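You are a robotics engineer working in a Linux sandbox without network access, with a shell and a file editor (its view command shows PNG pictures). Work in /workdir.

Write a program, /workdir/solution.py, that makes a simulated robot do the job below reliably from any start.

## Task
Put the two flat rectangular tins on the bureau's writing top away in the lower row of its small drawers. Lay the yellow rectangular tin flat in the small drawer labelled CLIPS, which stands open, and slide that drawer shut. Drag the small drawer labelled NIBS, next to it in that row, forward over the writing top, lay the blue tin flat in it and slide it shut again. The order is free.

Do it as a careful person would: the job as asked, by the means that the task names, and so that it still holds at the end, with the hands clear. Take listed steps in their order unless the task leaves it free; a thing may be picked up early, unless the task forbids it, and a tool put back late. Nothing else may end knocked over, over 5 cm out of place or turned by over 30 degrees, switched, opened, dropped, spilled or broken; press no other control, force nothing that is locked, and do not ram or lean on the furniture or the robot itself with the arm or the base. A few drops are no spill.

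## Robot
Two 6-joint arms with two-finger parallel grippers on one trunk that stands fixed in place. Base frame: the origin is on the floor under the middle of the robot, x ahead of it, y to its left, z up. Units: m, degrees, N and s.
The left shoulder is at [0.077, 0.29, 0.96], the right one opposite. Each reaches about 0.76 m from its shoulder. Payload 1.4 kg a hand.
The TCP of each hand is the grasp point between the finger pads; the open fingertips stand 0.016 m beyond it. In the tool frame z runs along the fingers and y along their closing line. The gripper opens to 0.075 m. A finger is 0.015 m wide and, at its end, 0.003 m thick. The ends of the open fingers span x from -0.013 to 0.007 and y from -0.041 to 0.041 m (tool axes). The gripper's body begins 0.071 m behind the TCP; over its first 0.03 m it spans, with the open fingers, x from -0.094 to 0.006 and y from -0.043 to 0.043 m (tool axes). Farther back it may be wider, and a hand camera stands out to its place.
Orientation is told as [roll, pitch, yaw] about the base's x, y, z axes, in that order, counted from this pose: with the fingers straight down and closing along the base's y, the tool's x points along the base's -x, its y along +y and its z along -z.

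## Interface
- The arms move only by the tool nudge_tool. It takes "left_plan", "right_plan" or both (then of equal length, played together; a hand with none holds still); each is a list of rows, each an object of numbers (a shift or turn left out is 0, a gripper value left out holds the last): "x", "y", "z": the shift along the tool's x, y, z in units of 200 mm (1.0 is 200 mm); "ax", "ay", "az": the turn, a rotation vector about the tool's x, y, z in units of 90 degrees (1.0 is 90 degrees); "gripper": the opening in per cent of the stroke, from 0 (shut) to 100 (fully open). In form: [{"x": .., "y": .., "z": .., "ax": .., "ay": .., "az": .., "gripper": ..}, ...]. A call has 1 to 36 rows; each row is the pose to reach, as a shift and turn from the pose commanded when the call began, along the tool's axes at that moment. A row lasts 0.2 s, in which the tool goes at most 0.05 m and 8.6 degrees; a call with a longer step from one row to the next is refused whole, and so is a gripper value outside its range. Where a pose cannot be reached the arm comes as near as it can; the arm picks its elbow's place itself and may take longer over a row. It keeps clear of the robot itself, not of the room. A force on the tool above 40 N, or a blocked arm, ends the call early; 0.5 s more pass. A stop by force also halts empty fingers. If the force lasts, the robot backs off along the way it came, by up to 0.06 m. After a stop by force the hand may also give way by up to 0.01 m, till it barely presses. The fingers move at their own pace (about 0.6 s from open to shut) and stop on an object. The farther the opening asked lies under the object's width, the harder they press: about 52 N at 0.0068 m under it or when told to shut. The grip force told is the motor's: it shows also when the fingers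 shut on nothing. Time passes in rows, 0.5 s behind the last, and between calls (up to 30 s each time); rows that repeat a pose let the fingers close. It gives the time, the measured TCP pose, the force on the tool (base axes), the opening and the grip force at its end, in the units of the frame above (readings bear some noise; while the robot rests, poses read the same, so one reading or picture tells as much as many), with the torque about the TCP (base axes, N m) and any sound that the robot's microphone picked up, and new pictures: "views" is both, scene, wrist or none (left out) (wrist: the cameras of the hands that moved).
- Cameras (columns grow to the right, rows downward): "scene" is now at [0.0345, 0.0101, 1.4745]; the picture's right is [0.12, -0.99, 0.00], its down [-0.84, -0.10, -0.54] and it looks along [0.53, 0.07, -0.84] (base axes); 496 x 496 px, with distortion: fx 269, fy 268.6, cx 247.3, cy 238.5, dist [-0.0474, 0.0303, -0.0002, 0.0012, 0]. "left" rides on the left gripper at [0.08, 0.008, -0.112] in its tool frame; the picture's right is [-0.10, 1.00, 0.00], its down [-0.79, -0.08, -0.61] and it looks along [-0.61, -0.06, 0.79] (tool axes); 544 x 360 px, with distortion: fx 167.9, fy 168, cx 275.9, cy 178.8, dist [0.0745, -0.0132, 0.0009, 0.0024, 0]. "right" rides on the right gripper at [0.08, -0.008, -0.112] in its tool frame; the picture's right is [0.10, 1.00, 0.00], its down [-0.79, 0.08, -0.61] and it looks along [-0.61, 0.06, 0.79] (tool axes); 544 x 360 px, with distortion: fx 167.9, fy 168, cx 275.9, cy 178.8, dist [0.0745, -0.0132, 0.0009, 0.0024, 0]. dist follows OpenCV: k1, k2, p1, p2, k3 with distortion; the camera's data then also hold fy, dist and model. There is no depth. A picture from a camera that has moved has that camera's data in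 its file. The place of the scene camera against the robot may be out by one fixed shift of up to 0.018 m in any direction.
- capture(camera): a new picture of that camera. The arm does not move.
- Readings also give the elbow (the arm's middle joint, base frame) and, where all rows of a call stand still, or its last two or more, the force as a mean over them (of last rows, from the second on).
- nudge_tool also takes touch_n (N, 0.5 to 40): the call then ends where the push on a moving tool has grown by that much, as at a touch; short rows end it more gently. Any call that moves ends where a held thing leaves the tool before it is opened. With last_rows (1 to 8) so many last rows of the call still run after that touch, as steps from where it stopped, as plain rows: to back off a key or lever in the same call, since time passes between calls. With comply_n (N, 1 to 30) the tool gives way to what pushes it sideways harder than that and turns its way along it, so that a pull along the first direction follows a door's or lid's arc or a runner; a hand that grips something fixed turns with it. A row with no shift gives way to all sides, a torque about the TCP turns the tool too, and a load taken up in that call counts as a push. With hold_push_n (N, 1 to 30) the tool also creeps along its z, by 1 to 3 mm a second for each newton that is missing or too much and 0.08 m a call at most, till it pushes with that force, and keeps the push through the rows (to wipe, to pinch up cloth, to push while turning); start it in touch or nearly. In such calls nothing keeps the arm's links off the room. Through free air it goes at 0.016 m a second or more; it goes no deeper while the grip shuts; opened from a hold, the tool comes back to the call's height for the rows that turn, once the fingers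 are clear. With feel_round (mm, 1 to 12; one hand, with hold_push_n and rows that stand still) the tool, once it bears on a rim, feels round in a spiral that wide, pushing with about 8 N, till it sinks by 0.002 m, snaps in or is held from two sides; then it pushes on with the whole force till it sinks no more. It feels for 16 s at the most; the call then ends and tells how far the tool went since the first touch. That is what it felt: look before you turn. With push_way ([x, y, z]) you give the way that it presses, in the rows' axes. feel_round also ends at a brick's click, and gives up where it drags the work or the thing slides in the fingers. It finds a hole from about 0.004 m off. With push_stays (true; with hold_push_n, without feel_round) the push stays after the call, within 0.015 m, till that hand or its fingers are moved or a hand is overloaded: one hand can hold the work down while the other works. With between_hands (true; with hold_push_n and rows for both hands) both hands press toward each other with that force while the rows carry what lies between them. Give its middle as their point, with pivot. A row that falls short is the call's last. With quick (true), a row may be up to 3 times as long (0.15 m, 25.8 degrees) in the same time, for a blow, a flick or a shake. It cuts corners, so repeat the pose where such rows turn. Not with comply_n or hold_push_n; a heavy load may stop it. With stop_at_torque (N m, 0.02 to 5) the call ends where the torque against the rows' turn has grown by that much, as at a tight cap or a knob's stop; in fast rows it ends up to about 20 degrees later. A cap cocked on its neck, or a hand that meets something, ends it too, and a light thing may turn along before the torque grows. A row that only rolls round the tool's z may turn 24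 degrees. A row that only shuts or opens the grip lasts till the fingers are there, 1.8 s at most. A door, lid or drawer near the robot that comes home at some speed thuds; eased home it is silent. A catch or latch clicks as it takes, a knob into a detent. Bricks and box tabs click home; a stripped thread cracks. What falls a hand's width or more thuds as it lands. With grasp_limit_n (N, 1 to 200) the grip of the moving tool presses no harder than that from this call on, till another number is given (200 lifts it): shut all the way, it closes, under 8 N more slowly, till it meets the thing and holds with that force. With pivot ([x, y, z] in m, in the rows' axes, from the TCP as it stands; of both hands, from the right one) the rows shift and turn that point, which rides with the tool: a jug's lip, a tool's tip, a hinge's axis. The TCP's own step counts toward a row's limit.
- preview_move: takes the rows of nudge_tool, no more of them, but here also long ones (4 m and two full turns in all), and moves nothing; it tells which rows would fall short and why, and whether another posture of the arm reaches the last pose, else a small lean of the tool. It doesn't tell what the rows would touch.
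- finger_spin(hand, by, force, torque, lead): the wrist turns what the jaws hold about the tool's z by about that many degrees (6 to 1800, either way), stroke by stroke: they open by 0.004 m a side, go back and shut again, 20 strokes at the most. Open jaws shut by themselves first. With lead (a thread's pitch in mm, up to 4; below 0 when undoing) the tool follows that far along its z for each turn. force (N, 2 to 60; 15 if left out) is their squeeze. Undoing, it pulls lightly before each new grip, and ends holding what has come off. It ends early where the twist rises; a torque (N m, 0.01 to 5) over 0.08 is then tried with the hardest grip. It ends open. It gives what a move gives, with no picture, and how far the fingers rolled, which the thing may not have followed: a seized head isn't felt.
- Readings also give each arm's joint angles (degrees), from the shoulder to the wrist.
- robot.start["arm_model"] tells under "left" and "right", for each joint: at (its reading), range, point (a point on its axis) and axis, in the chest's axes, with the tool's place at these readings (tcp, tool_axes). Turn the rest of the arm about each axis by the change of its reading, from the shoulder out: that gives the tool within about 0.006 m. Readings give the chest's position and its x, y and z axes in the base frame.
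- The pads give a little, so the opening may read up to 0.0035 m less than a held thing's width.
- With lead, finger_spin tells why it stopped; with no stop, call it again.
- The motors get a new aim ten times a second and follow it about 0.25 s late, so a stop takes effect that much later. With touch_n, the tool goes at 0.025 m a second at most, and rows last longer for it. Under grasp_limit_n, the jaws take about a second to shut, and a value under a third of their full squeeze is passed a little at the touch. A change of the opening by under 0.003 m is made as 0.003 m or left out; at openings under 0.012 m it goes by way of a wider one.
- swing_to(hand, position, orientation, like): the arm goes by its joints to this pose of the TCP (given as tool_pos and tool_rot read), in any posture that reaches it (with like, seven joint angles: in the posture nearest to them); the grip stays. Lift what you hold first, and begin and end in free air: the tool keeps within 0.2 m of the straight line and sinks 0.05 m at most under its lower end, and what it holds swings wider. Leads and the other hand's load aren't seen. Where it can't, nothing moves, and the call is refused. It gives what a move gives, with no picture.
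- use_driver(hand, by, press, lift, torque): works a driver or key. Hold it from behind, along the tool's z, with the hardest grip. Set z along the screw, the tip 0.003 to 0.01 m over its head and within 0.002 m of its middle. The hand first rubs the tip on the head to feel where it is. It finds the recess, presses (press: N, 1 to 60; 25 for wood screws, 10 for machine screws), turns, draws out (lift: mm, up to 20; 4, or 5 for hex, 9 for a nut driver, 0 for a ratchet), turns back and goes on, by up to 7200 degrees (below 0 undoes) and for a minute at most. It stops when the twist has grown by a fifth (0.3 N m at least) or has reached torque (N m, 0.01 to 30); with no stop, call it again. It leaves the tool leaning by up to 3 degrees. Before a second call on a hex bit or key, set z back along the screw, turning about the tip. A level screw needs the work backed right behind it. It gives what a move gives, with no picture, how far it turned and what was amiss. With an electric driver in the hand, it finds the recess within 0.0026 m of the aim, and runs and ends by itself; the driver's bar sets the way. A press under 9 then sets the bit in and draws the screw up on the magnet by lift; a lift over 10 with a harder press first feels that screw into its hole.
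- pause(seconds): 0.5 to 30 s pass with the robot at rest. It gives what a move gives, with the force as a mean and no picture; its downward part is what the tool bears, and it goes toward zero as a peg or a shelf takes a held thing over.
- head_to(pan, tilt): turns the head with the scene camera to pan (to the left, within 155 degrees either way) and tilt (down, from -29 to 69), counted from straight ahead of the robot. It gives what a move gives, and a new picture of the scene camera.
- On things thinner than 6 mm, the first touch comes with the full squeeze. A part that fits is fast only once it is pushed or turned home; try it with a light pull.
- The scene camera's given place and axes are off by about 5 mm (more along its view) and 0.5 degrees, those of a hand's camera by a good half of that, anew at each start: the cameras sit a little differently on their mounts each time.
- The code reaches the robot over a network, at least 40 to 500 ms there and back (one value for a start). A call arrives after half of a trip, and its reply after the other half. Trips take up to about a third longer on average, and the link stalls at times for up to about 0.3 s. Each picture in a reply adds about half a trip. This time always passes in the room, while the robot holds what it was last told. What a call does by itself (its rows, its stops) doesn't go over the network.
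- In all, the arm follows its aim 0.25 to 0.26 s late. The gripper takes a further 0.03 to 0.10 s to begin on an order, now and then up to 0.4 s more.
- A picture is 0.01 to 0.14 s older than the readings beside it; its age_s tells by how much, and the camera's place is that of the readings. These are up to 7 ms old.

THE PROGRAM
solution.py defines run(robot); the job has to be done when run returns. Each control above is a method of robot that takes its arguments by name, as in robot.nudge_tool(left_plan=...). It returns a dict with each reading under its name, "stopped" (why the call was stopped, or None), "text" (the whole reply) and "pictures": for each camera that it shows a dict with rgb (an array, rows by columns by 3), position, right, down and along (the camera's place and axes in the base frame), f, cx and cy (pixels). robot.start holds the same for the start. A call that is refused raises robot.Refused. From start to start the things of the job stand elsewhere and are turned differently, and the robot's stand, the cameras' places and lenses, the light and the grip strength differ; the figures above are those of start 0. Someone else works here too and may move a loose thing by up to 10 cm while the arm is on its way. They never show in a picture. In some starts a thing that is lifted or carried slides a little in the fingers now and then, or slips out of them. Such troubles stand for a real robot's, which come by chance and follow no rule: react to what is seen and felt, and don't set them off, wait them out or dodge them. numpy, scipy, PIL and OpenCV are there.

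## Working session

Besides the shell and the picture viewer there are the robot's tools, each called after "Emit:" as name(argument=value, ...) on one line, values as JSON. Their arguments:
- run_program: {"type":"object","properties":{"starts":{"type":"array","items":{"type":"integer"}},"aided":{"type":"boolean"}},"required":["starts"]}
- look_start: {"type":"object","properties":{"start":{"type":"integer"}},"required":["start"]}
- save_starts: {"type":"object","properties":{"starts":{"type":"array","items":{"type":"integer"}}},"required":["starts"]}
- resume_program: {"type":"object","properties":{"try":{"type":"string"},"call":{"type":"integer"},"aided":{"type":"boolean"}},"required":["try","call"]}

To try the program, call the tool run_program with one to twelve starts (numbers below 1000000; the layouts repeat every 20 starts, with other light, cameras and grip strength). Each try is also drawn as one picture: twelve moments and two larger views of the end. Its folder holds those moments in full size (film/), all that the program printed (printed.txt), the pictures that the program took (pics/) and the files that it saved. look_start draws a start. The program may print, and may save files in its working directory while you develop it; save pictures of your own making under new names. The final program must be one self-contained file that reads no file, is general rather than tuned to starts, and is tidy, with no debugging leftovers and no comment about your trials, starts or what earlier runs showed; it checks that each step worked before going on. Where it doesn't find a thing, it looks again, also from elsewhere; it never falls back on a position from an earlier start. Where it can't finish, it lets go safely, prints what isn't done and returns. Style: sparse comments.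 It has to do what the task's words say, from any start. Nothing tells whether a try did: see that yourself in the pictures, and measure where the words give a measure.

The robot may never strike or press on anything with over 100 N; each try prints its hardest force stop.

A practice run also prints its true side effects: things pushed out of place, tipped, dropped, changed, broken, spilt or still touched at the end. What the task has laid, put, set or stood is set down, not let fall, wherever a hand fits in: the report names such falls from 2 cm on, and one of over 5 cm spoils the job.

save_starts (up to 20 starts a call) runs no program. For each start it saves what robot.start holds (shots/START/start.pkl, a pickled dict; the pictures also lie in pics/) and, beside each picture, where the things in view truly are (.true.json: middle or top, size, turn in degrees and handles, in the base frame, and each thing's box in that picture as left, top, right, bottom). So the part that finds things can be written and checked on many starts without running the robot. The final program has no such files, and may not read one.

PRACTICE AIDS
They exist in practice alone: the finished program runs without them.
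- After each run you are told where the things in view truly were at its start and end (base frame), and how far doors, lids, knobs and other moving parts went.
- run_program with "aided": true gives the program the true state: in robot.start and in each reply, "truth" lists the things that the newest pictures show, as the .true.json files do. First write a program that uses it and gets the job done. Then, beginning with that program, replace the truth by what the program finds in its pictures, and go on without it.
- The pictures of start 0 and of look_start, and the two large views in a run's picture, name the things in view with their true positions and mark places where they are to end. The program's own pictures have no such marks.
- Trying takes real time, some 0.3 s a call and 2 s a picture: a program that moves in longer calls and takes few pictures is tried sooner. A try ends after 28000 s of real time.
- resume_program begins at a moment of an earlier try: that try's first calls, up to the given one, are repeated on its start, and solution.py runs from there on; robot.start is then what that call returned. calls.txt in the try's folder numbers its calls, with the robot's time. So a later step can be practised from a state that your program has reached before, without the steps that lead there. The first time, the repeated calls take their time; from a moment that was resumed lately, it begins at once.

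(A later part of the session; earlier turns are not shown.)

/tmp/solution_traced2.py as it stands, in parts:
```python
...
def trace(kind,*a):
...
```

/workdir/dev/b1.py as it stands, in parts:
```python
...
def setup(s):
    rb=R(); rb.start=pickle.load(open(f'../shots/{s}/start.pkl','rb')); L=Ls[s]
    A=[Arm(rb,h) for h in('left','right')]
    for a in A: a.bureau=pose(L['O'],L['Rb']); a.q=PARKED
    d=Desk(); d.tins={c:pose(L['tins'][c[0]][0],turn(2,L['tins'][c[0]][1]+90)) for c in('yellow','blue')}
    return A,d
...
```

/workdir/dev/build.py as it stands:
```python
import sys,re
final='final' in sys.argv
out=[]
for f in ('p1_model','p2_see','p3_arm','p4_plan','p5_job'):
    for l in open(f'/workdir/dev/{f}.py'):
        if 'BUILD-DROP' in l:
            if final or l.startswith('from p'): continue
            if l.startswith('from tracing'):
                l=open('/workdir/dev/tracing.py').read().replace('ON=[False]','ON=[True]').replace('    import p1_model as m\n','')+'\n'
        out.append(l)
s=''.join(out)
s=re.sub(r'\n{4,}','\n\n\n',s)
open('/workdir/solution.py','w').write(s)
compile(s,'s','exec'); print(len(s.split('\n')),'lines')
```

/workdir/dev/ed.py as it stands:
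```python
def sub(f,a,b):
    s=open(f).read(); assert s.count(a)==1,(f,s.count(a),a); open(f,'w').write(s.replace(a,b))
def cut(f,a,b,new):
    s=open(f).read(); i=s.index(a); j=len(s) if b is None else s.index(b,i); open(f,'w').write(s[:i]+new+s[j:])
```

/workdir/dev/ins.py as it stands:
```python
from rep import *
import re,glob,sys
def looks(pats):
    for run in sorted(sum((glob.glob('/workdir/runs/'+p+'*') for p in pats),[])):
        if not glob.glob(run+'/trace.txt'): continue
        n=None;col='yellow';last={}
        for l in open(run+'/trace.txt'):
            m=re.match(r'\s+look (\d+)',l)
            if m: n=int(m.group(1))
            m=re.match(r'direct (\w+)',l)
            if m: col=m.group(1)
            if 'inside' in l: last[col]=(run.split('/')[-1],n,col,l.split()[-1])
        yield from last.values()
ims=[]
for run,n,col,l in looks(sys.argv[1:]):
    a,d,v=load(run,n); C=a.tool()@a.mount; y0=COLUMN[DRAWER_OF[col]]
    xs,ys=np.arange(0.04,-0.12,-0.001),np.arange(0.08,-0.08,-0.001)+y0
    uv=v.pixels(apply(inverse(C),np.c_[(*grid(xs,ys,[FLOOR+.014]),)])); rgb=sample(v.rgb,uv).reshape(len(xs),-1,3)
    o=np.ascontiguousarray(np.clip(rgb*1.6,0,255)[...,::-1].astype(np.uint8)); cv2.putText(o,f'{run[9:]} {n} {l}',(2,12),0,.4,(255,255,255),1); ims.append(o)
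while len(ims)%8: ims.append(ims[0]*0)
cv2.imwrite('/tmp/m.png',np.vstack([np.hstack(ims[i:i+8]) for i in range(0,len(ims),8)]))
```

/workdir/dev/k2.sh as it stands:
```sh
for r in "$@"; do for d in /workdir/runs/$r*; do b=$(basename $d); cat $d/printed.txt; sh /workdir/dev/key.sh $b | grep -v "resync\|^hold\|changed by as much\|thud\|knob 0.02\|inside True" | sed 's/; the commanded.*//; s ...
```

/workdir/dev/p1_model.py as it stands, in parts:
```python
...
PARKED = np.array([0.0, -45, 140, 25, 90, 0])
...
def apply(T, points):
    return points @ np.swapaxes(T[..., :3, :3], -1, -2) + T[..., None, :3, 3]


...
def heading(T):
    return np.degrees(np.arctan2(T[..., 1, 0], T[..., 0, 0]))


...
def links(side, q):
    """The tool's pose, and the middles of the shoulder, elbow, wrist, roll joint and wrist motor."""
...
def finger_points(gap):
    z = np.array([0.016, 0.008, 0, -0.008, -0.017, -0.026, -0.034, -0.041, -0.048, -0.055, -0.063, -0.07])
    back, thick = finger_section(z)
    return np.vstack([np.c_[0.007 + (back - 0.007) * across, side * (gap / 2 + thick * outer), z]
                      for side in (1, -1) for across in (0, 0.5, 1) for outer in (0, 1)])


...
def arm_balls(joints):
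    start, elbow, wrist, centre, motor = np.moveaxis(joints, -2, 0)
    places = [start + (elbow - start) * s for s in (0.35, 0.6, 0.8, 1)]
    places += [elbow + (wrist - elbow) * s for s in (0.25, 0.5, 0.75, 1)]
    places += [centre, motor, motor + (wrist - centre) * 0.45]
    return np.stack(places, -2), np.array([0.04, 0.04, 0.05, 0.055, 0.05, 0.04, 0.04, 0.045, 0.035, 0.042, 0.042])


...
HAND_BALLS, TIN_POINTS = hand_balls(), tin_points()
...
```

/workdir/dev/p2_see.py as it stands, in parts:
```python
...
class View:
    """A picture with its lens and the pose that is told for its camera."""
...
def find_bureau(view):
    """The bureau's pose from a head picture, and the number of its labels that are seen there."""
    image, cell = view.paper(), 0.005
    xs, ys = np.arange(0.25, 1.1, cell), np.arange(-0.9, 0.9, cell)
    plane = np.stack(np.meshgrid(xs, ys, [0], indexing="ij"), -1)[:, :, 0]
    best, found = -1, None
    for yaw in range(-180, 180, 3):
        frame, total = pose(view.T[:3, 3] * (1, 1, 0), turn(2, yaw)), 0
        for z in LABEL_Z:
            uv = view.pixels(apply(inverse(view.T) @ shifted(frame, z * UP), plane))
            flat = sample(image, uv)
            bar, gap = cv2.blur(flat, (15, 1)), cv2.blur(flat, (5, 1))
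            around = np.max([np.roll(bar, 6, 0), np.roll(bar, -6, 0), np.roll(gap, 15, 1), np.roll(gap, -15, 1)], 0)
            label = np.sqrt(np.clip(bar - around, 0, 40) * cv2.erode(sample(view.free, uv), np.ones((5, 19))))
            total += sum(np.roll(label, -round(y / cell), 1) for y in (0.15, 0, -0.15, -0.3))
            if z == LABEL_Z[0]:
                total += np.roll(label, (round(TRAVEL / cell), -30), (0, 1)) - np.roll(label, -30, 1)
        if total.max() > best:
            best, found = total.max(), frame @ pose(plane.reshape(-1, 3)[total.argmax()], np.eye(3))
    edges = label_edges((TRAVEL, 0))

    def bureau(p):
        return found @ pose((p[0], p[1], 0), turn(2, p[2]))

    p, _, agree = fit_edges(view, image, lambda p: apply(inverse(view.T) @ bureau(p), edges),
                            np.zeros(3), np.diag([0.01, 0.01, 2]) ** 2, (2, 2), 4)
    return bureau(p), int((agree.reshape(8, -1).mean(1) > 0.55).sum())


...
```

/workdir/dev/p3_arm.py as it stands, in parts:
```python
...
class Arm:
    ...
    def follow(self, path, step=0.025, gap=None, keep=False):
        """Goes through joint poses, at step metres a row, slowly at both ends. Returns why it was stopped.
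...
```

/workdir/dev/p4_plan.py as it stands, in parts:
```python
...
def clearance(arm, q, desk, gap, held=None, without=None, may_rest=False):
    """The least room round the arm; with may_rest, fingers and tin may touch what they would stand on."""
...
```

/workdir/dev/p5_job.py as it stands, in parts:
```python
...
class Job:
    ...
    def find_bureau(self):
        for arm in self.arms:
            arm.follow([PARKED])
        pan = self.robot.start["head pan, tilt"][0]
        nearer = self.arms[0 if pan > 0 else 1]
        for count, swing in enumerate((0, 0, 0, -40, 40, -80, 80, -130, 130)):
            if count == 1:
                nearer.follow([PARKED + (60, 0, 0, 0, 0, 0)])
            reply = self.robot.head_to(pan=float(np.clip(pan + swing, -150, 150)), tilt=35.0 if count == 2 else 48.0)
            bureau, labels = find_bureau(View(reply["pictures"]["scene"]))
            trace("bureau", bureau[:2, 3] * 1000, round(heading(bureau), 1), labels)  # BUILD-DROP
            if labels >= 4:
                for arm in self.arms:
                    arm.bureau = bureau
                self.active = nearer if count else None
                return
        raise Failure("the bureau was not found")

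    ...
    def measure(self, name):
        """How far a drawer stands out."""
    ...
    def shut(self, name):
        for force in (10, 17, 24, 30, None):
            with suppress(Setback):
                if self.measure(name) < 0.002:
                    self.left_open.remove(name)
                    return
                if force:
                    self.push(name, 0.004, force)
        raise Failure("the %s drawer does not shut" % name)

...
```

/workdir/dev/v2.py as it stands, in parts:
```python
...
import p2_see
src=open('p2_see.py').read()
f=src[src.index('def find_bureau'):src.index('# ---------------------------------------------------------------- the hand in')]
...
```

```bash
cd /workdir/dev; python3 - <<'E'
from ed import *
sub('p2_see.py','''    """The bureau's pose from a head picture, and the number of its labels that are seen there."""''',
'''    """The bureau's pose from a head picture; None unless labels in both outer columns leave no doubt of it."""''')
sub('p2_see.py','''    return bureau(p), int((agree.reshape(8, -1).mean(1) > 0.55).sum())
''','''    labels = agree.reshape(2, 4, -1).mean(2) >= 0.5
    return bureau(p) if labels.sum() >= 5 and labels[:, 0].any() and labels[:, 3].any() else None
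''')
sub('p5_job.py','''        for count, swing in enumerate((0, 0, 0, -40, 40, -80, 80, -130, 130)):
            if count == 1:
                nearer.follow([PARKED + (60, 0, 0, 0, 0, 0)])
            reply = self.robot.head_to(pan=float(np.clip(pan + swing, -150, 150)), tilt=35.0 if count == 2 else 48.0)
            bureau, labels = find_bureau(View(reply["pictures"]["scene"]))
            trace("bureau", bureau[:2, 3] * 1000, round(heading(bureau), 1), labels)  # BUILD-DROP
            if labels >= 4:
                for arm in self.arms:
                    arm.bureau = bureau
                self.active = nearer if count else None
                return
''','''        for swing, tilt in ((0, 48.0), (0, 35.0), (-40, 48.0), (40, 48.0), (-100, 48.0), (100, 48.0)):
            # A parked arm may hide some of the labels from the head.
            for inward in (0, 60):
                if inward or self.active:
                    nearer.follow([PARKED + (inward, 0, 0, 0, 0, 0)])
                self.active = nearer if inward else None
                reply = self.robot.head_to(pan=float(np.clip(pan + swing, -150, 150)), tilt=tilt)
                bureau = find_bureau(View(reply["pictures"]["scene"]))
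                trace("bureau", bureau is not None and (bureau[:2, 3] * 1000, round(heading(bureau), 1)))  # BUILD-DROP
                if bureau is not None:
                    for arm in self.arms:
                        arm.bureau = bureau
                    return
''')
E
cat > v5.py <<'E'
from b1 import *
for s in range(20):
    A,d=setup(s); pan=A[0].robot.start['head pan, tilt'][0]; a=A[0 if pan>0 else 1]; b=A[1 if pan>0 else 0]
    Q=PARKED+np.linspace(0,1,13)[:,None]*(60,0,0,0,0,0)
    def balls(arm,q):
        T,j=links(arm.side,q); m,r=arm_balls(j)
        return np.vstack([apply(T,HAND_BALLS[0]),apply(T,finger_points(.075)),m]),np.r_[HAND_BALLS[1],np.zeros(len(finger_points(.075))),r]
    m2,r2=balls(b,PARKED); 
    dd=min((np.linalg.norm(m[:,None]-m2,axis=-1)-r[:,None]-r2).min() for m,r in (balls(a,q) for q in Q))
    print(s,round(pan),a.name,(clearance(a,Q,d,.075)*1000).round()[::2],round(dd*1000))
E
python3 v5.py
for d in ../runs/037* ../runs/034* ../runs/030*; do echo $(basename $d) $(grep -E "^ *[0-9.]* *(CLIPS|NIBS) " $d/trace.txt | awk '{v=$NF; if (v<4) printf "%s%s ", substr($(NF-1),1,1), v}'); done | cut -c1-260
```

```text
0 7 left [48. 45. 38. 31. 29. 29. 31.] 291
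1 -56 right [48. 45. 38. 31. 29. 29. 31.] 291
2 -24 right [48. 45. 38. 31. 29. 29. 31.] 291
3 4 left [48. 45. 38. 31. 29. 29. 31.] 291
4 8 left [48. 45. 38. 31. 29. 29. 31.] 291
5 -17 right [48. 45. 38. 31. 29. 29. 31.] 291
6 -48 right [48. 45. 38. 31. 29. 29. 31.] 291
7 -33 right [48. 45. 38. 31. 29. 29. 31.] 291
8 -46 right [48. 45. 38. 31. 29. 29. 31.] 291
9 19 left [48. 45. 38. 31. 29. 29. 31.] 291
10 3 left [48. 45. 38. 31. 29. 29. 31.] 291
11 8 left [48. 45. 38. 31. 29. 29. 31.] 291
12 6 left [48. 45. 38. 31. 29. 29. 31.] 291
13 8 left [48. 45. 38. 31. 29. 29. 31.] 291
14 -8 right [48. 45. 38. 31. 29. 29. 31.] 291
15 12 left [48. 45. 38. 31. 29. 29. 31.] 291
16 12 left [48. 45. 38. 31. 29. 29. 31.] 291
17 17 left [48. 45. 38. 31. 29. 29. 31.] 291
18 -6 right [48. 45. 38. 31. 29. 29. 31.] 291
19 -35 right [48. 45. 38. 31. 29. 29. 31.] 291
037_start102 N0.2 N0.2 N0.0 C-0.1 N0.1 N0.4 C-0.4 C-0.1 N-0.0
037_start105 N0.3 N-0.2 C-0.0 N0.1 N-0.0 N-0.0 C0.6 N-0.2 C0.1 C0.1 N0.3 C0.3 C0.3 C-0.2 N0.1
037_start106 N0.5 C0.6 N0.8 N1.8 C0.5 N2.5 N2.5 N1.8 C0.1 C-1.0 N1.0
037_start112 N1.1 C0.0 N0.3 N0.9 N1.1 N1.5 N1.4 C-0.7 N0.2 C-0.2 N0.5 C-0.2 N-0.0
037_start119 N0.8 N1.1 N0.3 N0.3 N0.3 N0.8 C0.5 C-0.1 C0.2 C0.2 C0.1 C-0.1 C-0.3 N0.7
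037_start59 N-0.1 N0.8 N0.6 N0.5 N0.4 N0.5 C0.4 N0.5 C0.5 C0.6 C0.5 C0.2 C-0.7 N0.7
037_start61 N0.2 C0.1 N0.2 C0.2 N0.3 C-0.4 C0.1 C-0.6 N0.8
037_start79 N0.6 N0.5 N0.3 N0.4 C0.3 N0.4 C0.2 C0.3 C0.2 C-0.2 C0.1 N3.0 N2.5 N0.4
034_start110 N0.1 N-0.1 N0.2 N0.5 N0.0 N0.2 N0.2 N-0.7 C-0.1 N-0.6 N-0.2 N0.2 N0.3 C-0.4 C-0.0 C-0.1 C-0.0 C0.1 C-0.0 N0.2
034_start111 N0.1 N-0.2 C-0.1 N-0.2 C0.0 C0.2 C0.3 C0.2 C0.3 C0.3 C0.3 C0.4 C0.2 N0.2
034_start112 N0.2 C-0.1 N0.1 N0.5 N0.9 C-0.8 C-0.9 N0.9 C-0.3 C-0.0 C0.1 N0.0
034_start113 N0.3 N0.7 N0.3 C-0.2 N0.1 N0.7 C0.0 C0.1 C-0.9 C-0.2 C0.0 C-0.7 C-0.7 N0.6
034_start114 N0.3 C-0.3 N0.0 C0.0 C0.2 C-0.4 C0.1 C-0.1 N0.3
034_start115 N0.5 N-0.0 C0.1 N0.1 N0.9 N1.0 C0.4 C0.4 N0.3
034_start116 N0.1 N-0.5 C0.6 N0.6 C0.2 C-0.3 C0.3 C-0.1 N0.4
034_start117 N0.3 N-0.1 C0.7 N0.0 C0.6 C0.6 C0.2 C-0.2 N0.5
034_start118 N-0.0 N-0.2 N-0.0 N0.3 N-0.7 C-0.6 N-0.2 N-0.4 N0.3 N0.3 N0.3 N0.9 C-0.1 C0.0 C0.2 C0.2 N0.7
034_start119 N0.6 N1.4 N0.7 N0.5 N0.9 N1.0 N1.3 N1.4 N1.5 N1.6 N1.4 N0.9 N1.2 N0.7 N0.7 N1.2 N1.5 N1.3 N1.0 N1.3 N1.5 N0.3 N0.2 N0.8 N1.3 N1.4 N1.3 N1.4 N1.4 N1.4 N1.2 N1.3 N1.4 N1.4 N1.5 N1.5 N1.4 N0.9 N1.0 N1.4 N0.9
030_start102 N0.2 N0.2 N-0.1 C0.1 C-0.1 C0.1 C-0.4 C0.3 N0.1
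030_start103 N0.2 N0.2 N-0.3 C0.4 N-0.2 N-0.1 N1.1 C0.4 C0.1 C0.2 C0.2 C0.3 C-0.2 C-0.4 N0.6
030_start105 N0.2 N-0.4 C-0.0 N0.1 N-0.4 N0.4 C0.4 N0.1 C0.2 C0.2 C0.2 C0.3 C0.1 N0.3
030_start106 N0.5 C-0.0 N0.2 N0.6 N1.0 C-0.1 N1.2 C0.0 N1.7 C0.6 N1.6 C0.5 N1.4 C0.5 C0.5 C0.2 C-0.3 C-1.1 N0.1
030_start61 N0.4 N0.5 C0.2 N0.4 C0.1 N1.2 C0.2 C0.3 C0.5 C0.2 C-0.5 C0.8 N0.1
030_start63 N0.5 N-0.1 C0.3 N-0.2 N-0.1 N0.6 N0.5 C-0.1 C0.1 C0.1 C0.5 C0.0 N0.3
030_start79 N0.3 N-0.3 N0.1 N0.3 N0.5 N0.4 N0.4 C0.2 N0.4 C-0.0 C-0.0 C-0.6 C-0.1 C-0.3 C0.0 N0.2
030_start88 N-0.1 N0.3 N0.5 C-0.5 C0.0 C0.2 N0.6 C0.1 C-0.3 C0.1 C-0.0 C0.0 C-0.6 C-0.4 N0.2
```

```bash
cd /workdir/dev; python3 - <<'E'
from ed import *
sub('p5_job.py','''        for force in (10, 17, 24, 30, None):
            with suppress(Setback):
                if self.measure(name) < 0.002:
''','''        for force, leeway in ((10, 0), (17, 0.0006), (24, 0.0015), (30, 0.002), (None, 0.002)):
            with suppress(Setback):
                if self.measure(name) <= leeway:
''')
E
python3 build.py; cat key.sh; cat tracing.py
```

```text
1624 lines
for r in "$@"; do echo "== $r"; sh /workdir/dev/tr.sh $r | grep "^direct\|^staged\|SETBACK\|FAILURE\|STOP\|TEXT\|^release\|inside\|^hold\|detour\|^laying\|knob\|moving\|resync" | cut -c1-170; done
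import numpy as np,time
ON=[False]; LOG=[]
def trace(kind,*a):
    if not ON[0]: return
    import p1_model as m
    np.set_printoptions(suppress=True,linewidth=220,precision=1)
    f=open('trace.txt','a')
    def P(*x): print(*x,file=f)
    if kind=='send':
        arm,r=a; arm.reply=r
        if r['stopped']: P('  STOP',r['stopped'][:150])
        t=[l for l in r['text'].split('\n') if 'sound' in l.lower() or 'heard' in l.lower() or 'out of reach' in l]
        if t: P('  TEXT',t)
    elif kind=='follow':
        arm,q,way=a; r=arm.reply
        P('  %s t%.0f'%(arm.name[0],r['clock']),'at',arm.tool()[:3,3]*1000,'err',(arm.tool()-arm.tool(q))[:3,3]*1000,'q',arm.q.round(),'dq',arm.q-q,''.join('-0+'[int(w)+1] for w in way),'F',r[arm.name+'_contact_force'],'gap',arm.gap)
    elif kind=='correct':
        arm,e,n,seen=a; old=arm.errors; T=arm.tool(); arm.errors=e; T2=arm.tool(); arm.errors=old
        P('  fix %d/%d'%(n,seen),'moves tip by',(T2-T)[:3,3]*1000)
    elif kind=='capture':
        arm,r=a; arm.shot=r; arm.before=(arm.errors.copy(),arm.doubt.copy(),None if arm.held is None else arm.held.copy())
    elif kind=='look':
        import pickle
        arm,desk=a; LOG.append(1); n=len(LOG)
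        P('  look',n,'at',arm.tool()[:3,3]*1000)
        pickle.dump(dict(arm={k:v for k,v in arm.__dict__.items() if k not in('robot','lens','reply')},slid=dict(desk.slid),tins=dict(desk.tins)),open('look%02d.pkl'%n,'wb'))
    else: P(kind,*a)
    f.close()
```

Emit:
run_program(starts=[126,122,123,129])

```text
start 126: the program ran to its end; ended at 269 s after 123 calls; force stops 0; side effects: none; picture: runs/039_start126/film.png
truly, at the start (base frame, m): paper clip tin middle [0.412, -0.269, 0.782], turned -153.0 degrees; clips drawer middle [0.491, -0.44, 0.812], slid to 0.112 (shut 0.0, open 0.112); nibs drawer middle [0.464, -0.625, 0.812], slid to 0.0 (shut 0.0, open 0.112); nib tin middle [0.231, -0.447, 0.782], turned -59.0 degrees; bills drawer middle [0.57, -0.519, 0.897], slid to 0.0 (shut 0.0, open 0.112); receipts drawer middle [0.464, -0.625, 0.897], slid to 0.0 (shut 0.0, open 0.112); cakes tin middle [0.571, -0.565, 1.051], turned -139.0 degrees; soups tin middle [0.48, -0.652, 1.051], turned -130.0 degrees; left cookbook cupboard door middle [0.471, -0.525, 1.287], turned to 0.0 degrees (shut 0.0, open 100.0); top bureau drawer middle [0.295, -0.563, 0.648], slid to 0.0 (shut 0.0, open 0.304)
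truly, at the end (base frame, m): paper clip tin middle [0.582, -0.532, 0.8], turned -135.0 degrees; pigeon clips top [0.593, -0.542, 0.794], turned -45.0 degrees; clips drawer middle [0.57, -0.519, 0.812], slid to -0.0 (shut 0.0, open 0.112); nibs drawer middle [0.464, -0.625, 0.812], slid to -0.0 (shut 0.0, open 0.112); nib tin middle [0.476, -0.638, 0.8], turned -136.0 degrees; bills drawer middle [0.57, -0.519, 0.897], slid to 0.0 (shut 0.0, open 0.112); cakes tin middle [0.571, -0.565, 1.051], turned -139.0 degrees; left cookbook cupboard door middle [0.471, -0.525, 1.287], turned to 0.0 degrees (shut 0.0, open 100.0); receipts drawer middle [0.464, -0.625, 0.897], slid to 0.0 (shut 0.0, open 0.112); soups tin middle [0.48, -0.652, 1.051], turned -130.0 degrees; mocha cup middle [0.563, -0.554, 1.307], turned 174.0 degrees
truly, parts that move: clips drawer slides from 0 (shut) to 112 (open) mm: 112 at the start, -0 to 112 on the way, -0 at the end; nibs drawer slides from 0 (shut) to 112 (open) mm: 0 at the start, 0 to 110.6 on the way, -0 at the end; bills drawer slides from 0 (shut) to 112 (open) mm: 0 at the start, 0 to 0 on the way, 0 at the end; receipts drawer slides from 0 (shut) to 112 (open) mm: 0 at the start, 0 to 0 on the way, 0 at the end; left cookbook cupboard door turns from 0 (shut) to 100 (open) degrees: 0 at the start, 0 to 0 on the way, 0 at the end; top bureau drawer slides from 0 (shut) to 304 (open) mm: 0 at the start, 0 to 0 on the way, 0 at the end; recipes drawer slides from 0 (shut) to 112 (open) mm: 0 at the start, 0 to 0 on the way, 0 at the end; sealing wax drawer slides from 0 (shut) to 112 (open) mm: 0 at the start, 0 to 0 on the way, 0 at the end

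start 122: the program ran to its end; ended at 277 s after 116 calls; force stops 0; side effects: none; picture: runs/039_start122/film.png
truly, at the start (base frame, m): paper clip tin middle [0.532, -0.076, 0.782], turned -108.0 degrees; pigeon clips top [0.74, -0.114, 0.794], turned 0.0 degrees; clips drawer middle [0.708, -0.114, 0.812], slid to 0.112 (shut 0.0, open 0.112); nibs drawer middle [0.82, -0.264, 0.812], slid to 0.0 (shut 0.0, open 0.112); nib tin middle [0.612, -0.243, 0.782], turned -150.0 degrees; polishing block middle [0.55, -0.53, 0.792], turned -80.0 degrees
truly, at the end (base frame, m): paper clip tin middle [0.846, -0.119, 0.8], turned -96.0 degrees; clips drawer middle [0.82, -0.114, 0.812], slid to -0.0 (shut 0.0, open 0.112); nibs drawer middle [0.82, -0.264, 0.812], slid to -0.0 (shut 0.0, open 0.112); label pad middle [0.65, 0.3, 0.807], turned 0.0 degrees; polishing block middle [0.55, -0.53, 0.792], turned -80.0 degrees
truly, parts that move: clips drawer slides from 0 (shut) to 112 (open) mm: 112 at the start, -0 to 112 on the way, -0 at the end; nibs drawer slides from 0 (shut) to 112 (open) mm: 0 at the start, 0 to 112 on the way, -0 at the end; recipes drawer slides from 0 (shut) to 112 (open) mm: 0 at the start, 0 to 0 on the way, 0 at the end; receipts drawer slides from 0 (shut) to 112 (open) mm: 0 at the start, 0 to 0 on the way, 0 at the end; sealing wax drawer slides from 0 (shut) to 112 (open) mm: 0 at the start, 0 to 0 on the way, 0 at the end; coins drawer slides from 0 (shut) to 112 (open) mm: 0 at the start, 0 to 0 on the way, 0 at the end; top bureau drawer slides from 0 (shut) to 304 (open) mm: 0 at the start, 0 to 0 on the way, 0 at the end; spare keys drawer slides from 0 (shut) to 112 (open) mm: 0 at the start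, 0 to 0 on the way, 0 at the end

start 123: the program ran to its end; ended at 326 s after 147 calls; force stops 0; side effects: none; picture: runs/039_start123/film.png
truly, at the start (base frame, m): paper clip tin middle [0.513, 0.133, 0.782], turned -138.0 degrees; pigeon clips top [0.74, 0.086, 0.794], turned 0.0 degrees; clips drawer middle [0.708, 0.086, 0.812], slid to 0.112 (shut 0.0, open 0.112); nibs drawer middle [0.82, -0.064, 0.812], slid to 0.0 (shut 0.0, open 0.112); nib tin middle [0.516, 0.013, 0.782], turned 65.0 degrees; polishing block middle [0.566, -0.315, 0.792], turned -80.0 degrees
truly, at the end (base frame, m): clips drawer middle [0.82, 0.086, 0.812], slid to -0.0 (shut 0.0, open 0.112); nibs drawer middle [0.82, -0.064, 0.812], slid to -0.0 (shut 0.0, open 0.112); nib tin middle [0.832, -0.076, 0.8], turned 94.0 degrees; polishing block middle [0.566, -0.315, 0.792], turned -80.0 degrees; beeswax tin middle [0.696, -0.33, 0.787], turned -90.0 degrees
truly, parts that move: clips drawer slides from 0 (shut) to 112 (open) mm: 112 at the start, -0 to 112 on the way, -0 at the end; nibs drawer slides from 0 (shut) to 112 (open) mm: 0 at the start, 0 to 112 on the way, -0 at the end; bills drawer slides from 0 (shut) to 112 (open) mm: 0 at the start, 0 to 0 on the way, 0 at the end; receipts drawer slides from 0 (shut) to 112 (open) mm: 0 at the start, 0 to 0 on the way, 0 at the end; left cookbook cupboard door turns from 0 (shut) to 100 (open) degrees: 0 at the start, 0 to 0 on the way, 0 at the end; recipes drawer slides from 0 (shut) to 112 (open) mm: 0 at the start, 0 to 0 on the way, 0 at the end; top bureau drawer slides from 0 (shut) to 304 (open) mm: 0 at the start, 0 to 0 on the way, 0 at the end; sealing wax drawer slides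 from 0 (shut) to 112 (open) mm: 0 at the start, 0 to 0 on the way, 0 at the end

start 129: the program ran to its end; ended at 361 s after 138 calls; force stops 0; side effects: none; picture: runs/039_start129/film.png
truly, at the start (base frame, m): paper clip tin middle [0.468, 0.198, 0.782], turned -38.0 degrees; pigeon clips top [0.69, 0.136, 0.794], turned 0.0 degrees; clips drawer middle [0.658, 0.136, 0.812], slid to 0.112 (shut 0.0, open 0.112); nibs drawer middle [0.77, -0.014, 0.812], slid to 0.0 (shut 0.0, open 0.112); nib tin middle [0.553, 0.077, 0.782], turned -86.0 degrees; polishing block middle [0.516, -0.257, 0.792], turned -80.0 degrees; beeswax tin middle [0.646, -0.28, 0.787], turned -90.0 degrees; top bureau drawer middle [0.607, -0.09, 0.648], slid to 0.0 (shut 0.0, open 0.304); label pad middle [0.6, 0.55, 0.807], turned 0.0 degrees
truly, at the end (base frame, m): clips drawer middle [0.77, 0.136, 0.812], slid to -0.0 (shut 0.0, open 0.112); nibs drawer middle [0.77, -0.014, 0.812], slid to -0.0 (shut 0.0, open 0.112); polishing block middle [0.516, -0.257, 0.792], turned -80.0 degrees; beeswax tin middle [0.646, -0.28, 0.787], turned -90.0 degrees; label pad middle [0.6, 0.55, 0.807], turned 0.0 degrees
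truly, parts that move: clips drawer slides from 0 (shut) to 112 (open) mm: 112 at the start, -0 to 112 on the way, -0 at the end; nibs drawer slides from 0 (shut) to 112 (open) mm: 0 at the start, 0 to 112 on the way, -0 at the end; top bureau drawer slides from 0 (shut) to 304 (open) mm: 0 at the start, 0 to 0 on the way, 0 at the end; bills drawer slides from 0 (shut) to 112 (open) mm: 0 at the start, 0 to 0 on the way, 0 at the end; receipts drawer slides from 0 (shut) to 112 (open) mm: 0 at the start, 0 to 0 on the way, 0 at the end; recipes drawer slides from 0 (shut) to 112 (open) mm: 0 at the start, 0 to 0 on the way, 0 at the end; sealing wax drawer slides from 0 (shut) to 112 (open) mm: 0 at the start, 0 to 0 on the way, 0 at the end; left cookbook cupboard door turns from 0 (shut) to 100 (open) degrees: 0 at the start, 0 to 0 on the way, 0 at the end
```

```bash
cd /workdir; sh dev/k2.sh 039; for s in 122 123 129; do echo "== $s"; grep -A22 "^hold" runs/039_start$s/trace.txt | grep "STOP\|CLIPS\|NIBS\|^  [lr] t\|^hold" | cut -c1-210 | grep -B3 -A4 "STOP" ; done; cd dev; python3 ins.py 039
```

```text
== 039_start122|direct yellow 13.8 right 0, 25.0, 0.013 False|laying [-26.7 141. 833.6] 14.6|release [-0.3 1.4 0.3] [-32.4 142.7 815.9]|direct blue 13.3 right 1, 40.0, -0.015 True|staged 7.0 right 0, 35.0, -0.007 [-170., 115.], -45|direct blue 7.0 right 0, 35.0, 0.013 False|laying [-30.2 3.6 821.2] 6.5|release [-0.8 0.6 1.2] [-39. 4.3 808.7]|
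== 039_start123|direct yellow 10.5 left 0, 30.0, 0.013 False|laying [-44.3 171.6 846.4] 27.6| STOP row 6 left hand: the held thing left the tool|SETBACK the tin slipped out of the fingers|direct yellow 14.8 left 3, 30.0, 0.005 False|laying [-43.8 165.3 848.3] 35.6|release [0.4 1.9 1.7] [-40.7 167.2 838.3]|direct blue 18.2 right 0, 30.0, 0.013 True|staged 18.2 left 0, 30.0, -0.007 [-230., 115.], 30|direct blue 18.2 right 0, 30.0, 0.013 False|laying [-43.2 -14.5 840.8] 25.6|release [-0.1 -0.1 -0.2] [-48.9 -14.4 826.5]| inside False|
== 039_start126|direct yellow 7.0 right 0, 35.0, 0.013 False|laying [-30.9 147.9 821.2] 8.2|release [-0.6 0.3 0.6] [-38.2 148.2 809.8]|direct blue 7.0 right 0, 35.0, 0.013 True|staged 7.0 right 0, 5.0, -0.007 [-230., 90.], 90|direct blue 7.0 right 0, 35.0, 0.013 False|laying [-28.4 -3.5 821.1] 8.1|release [-1.6 -0. -0.7] [-36.5 -3.6 808.4]|
== 039_start129|direct yellow 7.0 left 0, 35.0, 0.013 False|laying [-29.9 154.8 821.2] 6.7|release [-1.1 -0.8 -0. ] [-37.3 153.9 807.6]|direct blue 16.1 left 0, 35.0, 0.013 True|staged 13.7 left 0, 15.0, -0.007 [-185., 115.], 0|direct blue 13.7 left 0, 25.0, 0.013 False|laying [-40.9 14.7 838.1] 17.8|release [-0.5 -0.1 0.1] [-49.1 14.6 818.9]|
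== 122
  r t90 at [-63.9 204.3 850.5] err [-0.4  2.4  1.5] q [ 23.  68.  81. -54. 113.  90.] dq [ 0.2 -0.  -0.1 -0.1 -0.2  0.3] -+-+-- F [-10.1, -2.1, 3.7] gap 0.0
  r t92 at [-41.6 203.9 850.7] err [0.2 2.  1.7] q [ 22.  72.  73. -49. 112.  90.] dq [ 0.1 -0.2 -0.2  0.5 -0.2  0. ] -+-+-- F [-11.9, -2.3, 4.1] gap 0.0
  r t95 at [-20.  203.4 850.7] err [0.2 1.5 1.7] q [ 21.  76.  63. -44. 111.  90.] dq [ 0.  -0.1 -0.2  0.3 -0.3  0.1] -+-+-- F [-11.5, -2.5, 4.4] gap 0.0
  STOP stopped in row 8 (right hand): the force on the tool changed by as much as was asked; the commanded pose now lies on the row's line, as far along as t
  r t97 at [-16.1 206.4 852.3] err [0. 0. 0.] q [ 21.  77.  61. -43. 111.  90.] dq [0. 0. 0. 0. 0. 0.] 000000 F [0.2, -0.9, 1.0] gap 0.0
  r t102 at [-50.3 201.5 845.3] err [ 0.9 -0.4 -3.7] q [ 22.  71.  76. -51. 113.  90.] dq [ 0.   0.5 -0.6  0.4  0.2 -0.1] +-+-+0 F [5.8, 1.0, -2.5] gap 0.0
  r t107 at [-99.  127.1 958.8] err [-0.8  0.7 -4.4] q [10. 42. 72.  7. 79. 44.] dq [ 0.1  0.3  0.2 -0.  -0.1 -0.1] --++-- F [3.3, 2.0, -1.5] gap 0.075
  CLIPS -0.2
--
  r t164 at [-86.9  -1.4 806.1] err [ 0.8 -2.3  0.1] q [ -3.  56.  89. -30.  75.  38.] dq [-0.  -0.1  0.2 -0.3  0.8  0.1] --+--- F [11.5, 0.5, -5.4] gap 0.0212
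  r t167 at [-107.1   -0.9  806. ] err [ 1.7 -1.8  0.1] q [ -3.  53.  95. -32.  74.  37.] dq [-0.   0.1 -0.6  0.9  0.5 -0.1] --+--- F [11.1, -0.1, -6.9] gap 0.0212
  r t169 at [-130.6   -0.6  805.5] err [-0.6 -1.5 -0.4] q [ -3.  50. 103. -37.  74.  37.] dq [-0.1 -0.2  0.2  0.1  0.3 -0.2] --+--0 F [10.5, 1.5, -5.3] gap 0.0212
  STOP stopped in row 9 (right hand): the force on the tool changed by as much as was asked; the commanded pose now lies on the row's line, as far along as t
hold [(array([ 0.1,  0. , 23.1,  0.7, 90.8]), 15.1, 'right')]
  r t246 at [-149.1   51.7  850.7] err [ 0.9 -0.1  1. ] q [  7.  54. 120. -78.  98.  90.] dq [ 0.1 -0.1 -0.2  0.1  0.2  0.1] ++--++ F [-2.5, -1.1, 1.0] gap 0.0
  r t249 at [-126.6   52.2  852.6] err [-2.6  0.3  2.9] q [  7.  56. 114. -74.  97.  90.] dq [-0.1 -0.3  0.8 -1.1 -0.4 -0. ] -+-+-- F [-9.6, -2.0, 4.3] gap 0.0
  r t251 at [-97.8  52.6 852.4] err [0.2 0.8 2.8] q [  6.  59. 105. -69.  97.  90.] dq [ 0.   0.1 -0.  -0.8 -0.1  0. ] -+-++0 F [-10.7, -1.4, 5.5] gap 0.0
  r t254 at [-71.2  52.4 852.4] err [0.9 0.6 2.8] q [  6.  61.  97. -63.  97.  90.] dq [ 0.1 -0.3 -0.1  0.3  0.2  0. ] -+-+-0 F [-11.3, -0.2, 3.6] gap 0.0
  r t256 at [-46.2  52.2 852.1] err [-0.   0.4  2.5] q [  6.  65.  89. -58.  96.  90.] dq [ 0.   0.   0.1 -0.7 -0.1  0. ] -+-+-0 F [-10.6, -0.2, 4.4] gap 0.0
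  r t259 at [-19.5  51.9 852.5] err [0.6 0.1 2.9] q [  5.  69.  79. -52.  95.  90.] dq [-0.1 -0.1 -0.1 -0.1 -0.4  0.1] -+-+-- F [-12.5, -0.6, 5.5] gap 0.0
  STOP stopped in row 7 (right hand): the force on the tool changed by as much as was asked; the commanded pose now lies on the row's line, as far along as t
  r t261 at [-16.3  53.6 853.4] err [0. 0. 0.] q [  5.  70.  77. -52.  95.  90.] dq [0. 0. 0. 0. 0. 0.] 000000 F [-0.6, 0.3, 0.6] gap 0.0
  r t266 at [-52.   51.2 845.8] err [-0.7 -0.6 -3.9] q [  6.  65.  90. -59.  96.  90.] dq [ 0.   0.3  0.1 -0.   0.2  0.2] +-+-+0 F [4.2, 0.5, -2.9] gap 0.0
  r t272 at [ -81.5   20.  1009.1] err [-1.3  0.1 -2.6] q [ 2. 35. 76.  4. 88. 47.] dq [ 0.  -0.1  0.6 -0.2  0.1  0. ] +-+-++ F [5.6, -1.2, 0.1] gap 0.0745
  NIBS -0.1
== 123
  l t123 at [-71.  202.  852.6] err [1.  0.3 3.9] q [ 23.  69.  77. -44. 112. -79.] dq [-0.   0.  -0.2 -0.7  0.2 -0.2] -+-+-- F [-11.9, 2.5, 4.3] gap 0.0
  l t126 at [-45.5 202.  853. ] err [0.6 0.2 4.2] q [ 22.  74.  66. -38. 112. -79.] dq [ 0.  -0.1 -0.1 -0.5  0.3 -0.1] -+-+-0 F [-12.4, 2.2, 4.5] gap 0.0
  l t129 at [-20.  201.3 851.7] err [ 0.1 -0.4  3. ] q [ 21.  80.  52. -29. 110. -79.] dq [-0.  -0.5  0.3  0.1 -0.2  0.1] -+-+-- F [-12.6, 2.3, 4.6] gap 0.0
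  STOP stopped in row 8 (left hand): the force on the tool changed by as much as was asked; the commanded pose now lies on the row's line, as far along as th
  l t131 at [-15.2 201.5 854. ] err [0. 0. 0.] q [ 21.  82.  48. -27. 111. -79.] dq [0. 0. 0. 0. 0. 0.] 000000 F [-3.2, 1.1, 1.1] gap 0.0
  l t137 at [-51.  201.4 845.3] err [ 0.1 -0.3 -3.5] q [ 22.  74.  67. -38. 112. -78.] dq [ 0.1  0.6 -0.7  0.4  0.4  0.1] +-+-++ F [6.5, -1.7, -3.8] gap 0.0
  l t142 at [-120.6  159.7  956.9] err [-0.7  1.3 -2.9] q [ 19.  47.  59.  34.  74. -88.] dq [-0.1  0.   0.3  0.1  0.  -0.2] --++-- F [6.2, -3.2, 1.5] gap 0.0749
  CLIPS -0.1
--
  r t203 at [-87.5   1.5 806.7] err [0.4 0.  0.7] q [ 17.  64.  87. -48.  90.  76.] dq [-0.  -0.1 -0.1  0.4  0.  -0. ] +-+-00 F [14.1, 5.0, -7.1] gap 0.0215
  r t205 at [-109.2    1.4  806.4] err [-0.4 -0.   0.4] q [ 18.  61.  95. -52.  90.  76.] dq [-0.1 -0.1  0.1  0.1 -0.4 -0. ] +-+-++ F [10.3, 3.5, -5.0] gap 0.0215
  r t208 at [-129.3    2.6  806.3] err [0.4 1.2 0.3] q [ 19.  59. 101. -56.  91.  77.] dq [ 0.   0.  -0.3  0.3 -0.3 -0. ] +-+-++ F [12.0, 4.3, -6.9] gap 0.0215
  STOP stopped in row 12 (right hand): the force on the tool changed by as much as was asked; the commanded pose now lies on the row's line, as far along as 
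  r t211 at [-138.1    1.3  805.6] err [0. 0. 0.] q [ 19.  58. 103. -58.  92.  77.] dq [0. 0. 0. 0. 0. 0.] 000000 F [0.8, 0.7, -1.1] gap 0.0215
  r t216 at [-169.    -7.2  811.5] err [-1.   1.2 -3.9] q [ 19.  53. 113. -62.  91.  77.] dq [ 0.   0.3 -0.3  0.8 -0.4 -0. ] +-+--0 F [3.2, 0.6, -3.6] gap 0.0421
hold [(array([-0. ,  0. , 22.6, -1.8, 81.6]), 15.0, 'right')]
  r t293 at [-149.9   -1.6  850.1] err [0.3 0.8 1.6] q [ 26.  55. 110. -68. 117.  94.] dq [-0.  -0.4 -0.   0.6 -0.2  0.2] ++--++ F [-2.9, -2.1, 3.1] gap 0.0
--
  r t302 at [-64.1  -0.3 848.5] err [-0.6  2.  -0. ] q [ 22.  65.  84. -53. 112.  93.] dq [-0.  -0.2  0.   0.3 -0.8 -0.2] -+-+-- F [-12.6, -2.2, 4.6] gap 0.0
  r t305 at [-43.   -0.5 848.4] err [-1.2  1.9 -0.1] q [ 21.  69.  77. -49. 112.  93.] dq [ 0.1 -0.2  0.2  0.  -0.2 -0.1] -+-+-+ F [-12.4, -2.5, 3.4] gap 0.0
  r t308 at [-19.8  -0.7 848.6] err [0.4 1.7 0.1] q [ 20.  73.  67. -43. 111.  93.] dq [ 0.1  0.1 -0.4  0.4 -0.2 -0. ] -+-+-0 F [-13.5, -2.7, 3.9] gap 0.0
  STOP stopped in row 7 (right hand): the force on the tool changed by as much as was asked; the commanded pose now lies on the row's line, as far along as t
  r t310 at [-15.7   2.5 849.3] err [0. 0. 0.] q [ 20.  74.  65. -42. 111.  93.] dq [0. 0. 0. 0. 0. 0.] 000000 F [-0.3, -0.1, 0.2] gap 0.0
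  r t315 at [-51.3  -2.5 844.4] err [-0.1 -0.1 -4.2] q [ 21.  67.  80. -50. 112.  93.] dq [-0.   0.3 -0.2  0.6 -0.1  0. ] +-+-++ F [5.1, 2.1, -3.7] gap 0.0
  r t320 at [ -96.     7.6 1001. ] err [ 1.1  1.3 -0.3] q [ 21.  39.  73.   2. 101.  74.] dq [-0.   0.4 -0.6  0.2 -0.3  0.1] +-+-++ F [5.5, 1.8, 1.0] gap 0.0
  NIBS 0.5
== 129
  l t96 at [-63.8  99.  850.9] err [ 0.2 -0.5  2.4] q [ 30.  62.  94. -63. 113. -86.] dq [-0.  -0.1  0.1 -0.6 -0.3 -0. ] -+-+-- F [-6.1, 1.3, 4.0] gap 0.0
  l t98 at [-42.3  98.9 850.2] err [-0.  -0.7  1.7] q [ 29.  65.  87. -58. 112. -87.] dq [ 0.  -0.2  0.1 -0.  -0.1 -0.3] -+-+-- F [-7.5, 1.5, 4.2] gap 0.0
  l t101 at [-20.6  99.4 849.2] err [ 0.  -0.1  0.6] q [ 28.  68.  80. -53. 111. -87.] dq [ 0.1 -0.1 -0.1  0.5  0.3 -0.1] -+-+-+ F [-8.2, 0.8, 4.2] gap 0.0
  STOP stopped in row 7 (left hand): the force on the tool changed by as much as was asked; the commanded pose now lies on the row's line, as far along as th
  l t104 at [-16.7  98.  850.9] err [0. 0. 0.] q [ 28.  69.  78. -53. 111. -87.] dq [0. 0. 0. 0. 0. 0.] 000000 F [-0.1, -1.1, -0.5] gap 0.0
  l t110 at [-52.5  99.  845.1] err [-0.9 -0.5 -3.4] q [ 29.  64.  90. -60. 113. -86.] dq [ 0.1  0.4 -0.1  0.   0.3 -0. ] +-+-++ F [3.9, -1.7, -3.1] gap 0.0
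  CLIPS 1.5
hold [(array([ 0. ,  0. , 24.9,  3. , 70.4]), 16.5, 'left')]
  l t114 at [-40.4 158.9 837.2] err [-0.4  1.2 -3.1] q [ 25.  65.  90. -62. 116. -71.] dq [-0.   0.4 -0.1 -0.2  0.2  0.1] -++--- F [0.8, -0.8, -0.2] gap 0.0
  l t118 at [-19.6 157.5 843.9] err [ 0.9 -0.2  3.6] q [ 23.  66.  84. -58. 115. -71.] dq [-0.1 -0.4 -0.   0.1 -0.1  0.1] -+-+-- F [-5.2, 0.8, 2.1] gap 0.0
  STOP stopped in row 11 (left hand): the force on the tool changed by as much as was asked; the commanded pose now lies on the row's line, as far along as t
  l t121 at [-16.8 156.2 844.1] err [0. 0. 0.] q [ 24.  68.  81. -57. 117. -71.] dq [0. 0. 0. 0. 0. 0.] 000000 F [1.8, -0.9, -0.1] gap 0.0
  l t127 at [-51.4 157.4 836. ] err [ 0.4 -0.3 -4.3] q [ 25.  63.  94. -63. 117. -71.] dq [ 0.   0.6 -0.5  0.3  0.1 -0. ] +-+--+ F [4.3, -1.7, -3.1] gap 0.0
  l t134 at [-97.9 126.7 961. ] err [ 0.4  0.3 -2.2] q [ 26.  32.  88.   0. 106. -45.] dq [-0.1  0.2  0.  -0.1 -0.1 -0.1] --+--- F [5.1, -3.0, -0.4] gap 0.0
  CLIPS -0.1
--
  l t207 at [-88.2  -2.1 806.6] err [-0.6 -0.7  0.6] q [ 28.  61.  94. -52. 100.  68.] dq [-0.  -0.   0.1 -0.2 -0.4  0. ] +-+-++ F [14.0, -7.7, -8.7] gap 0.0212
  l t210 at [-108.5   -2.1  806. ] err [ 0.1 -0.6  0.1] q [ 29.  59.  99. -55. 101.  68.] dq [-0.1  0.  -0.1  0.1 -0.5  0. ] +-+-++ F [11.0, -5.8, -5.8] gap 0.0212
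  l t212 at [-130.1   -2.5  805.9] err [-0.3 -1.  -0.1] q [ 31.  57. 105. -58. 102.  68.] dq [ 0.1 -0.2 -0.2  0.7 -0.2 -0. ] +-+-++ F [10.7, -5.6, -6.4] gap 0.0212
  STOP stopped in row 9 (left hand): the force on the tool changed by as much as was asked; the commanded pose now lies on the row's line, as far along as th
  l t215 at [-137.7   -3.   805.2] err [0. 0. 0.] q [ 31.  56. 107. -59. 103.  69.] dq [0. 0. 0. 0. 0. 0.] 000000 F [0.7, -0.3, -1.0] gap 0.0212
  l t222 at [-168.4    8.4  812.3] err [-0.3  0.3 -3. ] q [ 32.  51. 117. -64. 104.  69.] dq [-0.1  0.2 -0.2  0.6 -0.1 -0.1] +-+-++ F [3.9, -1.2, -3.2] gap 0.0424
hold [(array([  0.1,   0. ,  18.5,   4.2, -67.7]), 15.7, 'left'), (array([-0. ,  0. , 22.9, -0.1, 79.5]), 15.2, 'right')]
  l t297 at [-149.7   50.1  846.9] err [ 0.3 -0.8  2.3] q [ 34.  48. 117. -63. 126.  73.] dq [ 0.  -0.3 -0.   0.  -0.1 -0.1] ++--+- F [-1.9, 2.3, 2.2] gap 0.0
--
  l t309 at [-63.6  50.5 844.7] err [-0.3 -0.4  0.1] q [ 29.  57.  95. -51. 120.  71.] dq [-0.  -0.2  0.   0.5 -0.3 -0.1] -+-+-+ F [-14.3, 4.4, 5.1] gap 0.0
  l t311 at [-41.9  50.2 845. ] err [-0.3 -0.6  0.4] q [ 27.  60.  88. -47. 119.  71.] dq [ 0.  -0.1  0.   0.2 -0.1  0.1] -+-+-- F [-13.2, 3.1, 4.7] gap 0.0
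  l t314 at [-20.   50.4 845.4] err [ 0.  -0.4  0.7] q [ 26.  63.  81. -43. 118.  71.] dq [-0.  -0.1  0.   0.1 -0.2  0.2] -+-+-- F [-12.8, 3.1, 4.5] gap 0.0
  STOP stopped in row 8 (left hand): the force on the tool changed by as much as was asked; the commanded pose now lies on the row's line, as far along as th
  l t317 at [-15.   48.8 846. ] err [0. 0. 0.] q [ 26.  64.  79. -42. 119.  71.] dq [0. 0. 0. 0. 0. 0.] 000000 F [-0.4, -1.4, 0.2] gap 0.0
  l t323 at [-51.2  50.9 842.2] err [-0.1  0.1 -2.5] q [ 28.  59.  91. -49. 120.  72.] dq [ 0.1  0.3 -0.2  0.1  0.3  0.2] +-+-++ F [3.7, -1.7, -2.5] gap 0.0
  NIBS 0.9
hold [(array([ 0.3,  0. , 29.3, -6.7, 83.6]), 17.9, 'left'), (array([ 0. ,  0. , 29.9, -0.6, 78.2]), 18.5, 'right')]
  l t333 at [-39.8  53.  842.8] err [-0.2 -0.8  1.8] q [ 33.  73.  76. -62. 115. -87.] dq [ 0.1 -0.2 -0.1  0.4  0.3  0. ] -+---- F [-3.5, 2.0, 3.3] gap 0.0
  l t337 at [-20.8  53.1 844.3] err [-0.1 -0.8  3.3] q [ 31.  77.  70. -58. 114. -87.] dq [ 0.1 -0.  -0.2 -0.5  0.2 -0.2] -+-+-- F [-6.4, 2.0, 3.3] gap 0.0
  STOP stopped in row 12 (left hand): the force on the tool changed by as much as was asked; the commanded pose now lies on the row's line, as far along as t
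  l t340 at [-16.6  53.3 845.3] err [0. 0. 0.] q [ 32.  79.  65. -58. 116. -87.] dq [0. 0. 0. 0. 0. 0.] 000000 F [2.2, -1.9, -0.2] gap 0.0
  l t346 at [-52.   54.1 837.2] err [-0.3  0.2 -3.7] q [ 33.  72.  81. -64. 115. -87.] dq [-0.   0.4 -0.1  0.  -0.   0.1] +-+--+ F [3.8, -2.9, -3.5] gap 0.0
  l t353 at [-95.5  55.6 934.4] err [-0.2 -1.1 -1.5] q [ 19.  39.  86.  -3.  51. -70.] dq [ 0.1  0.2 -0.2  0.2  0.1  0.1] +--+-+ F [-0.1, 0.3, -2.9] gap 0.0
  NIBS 0.4
```

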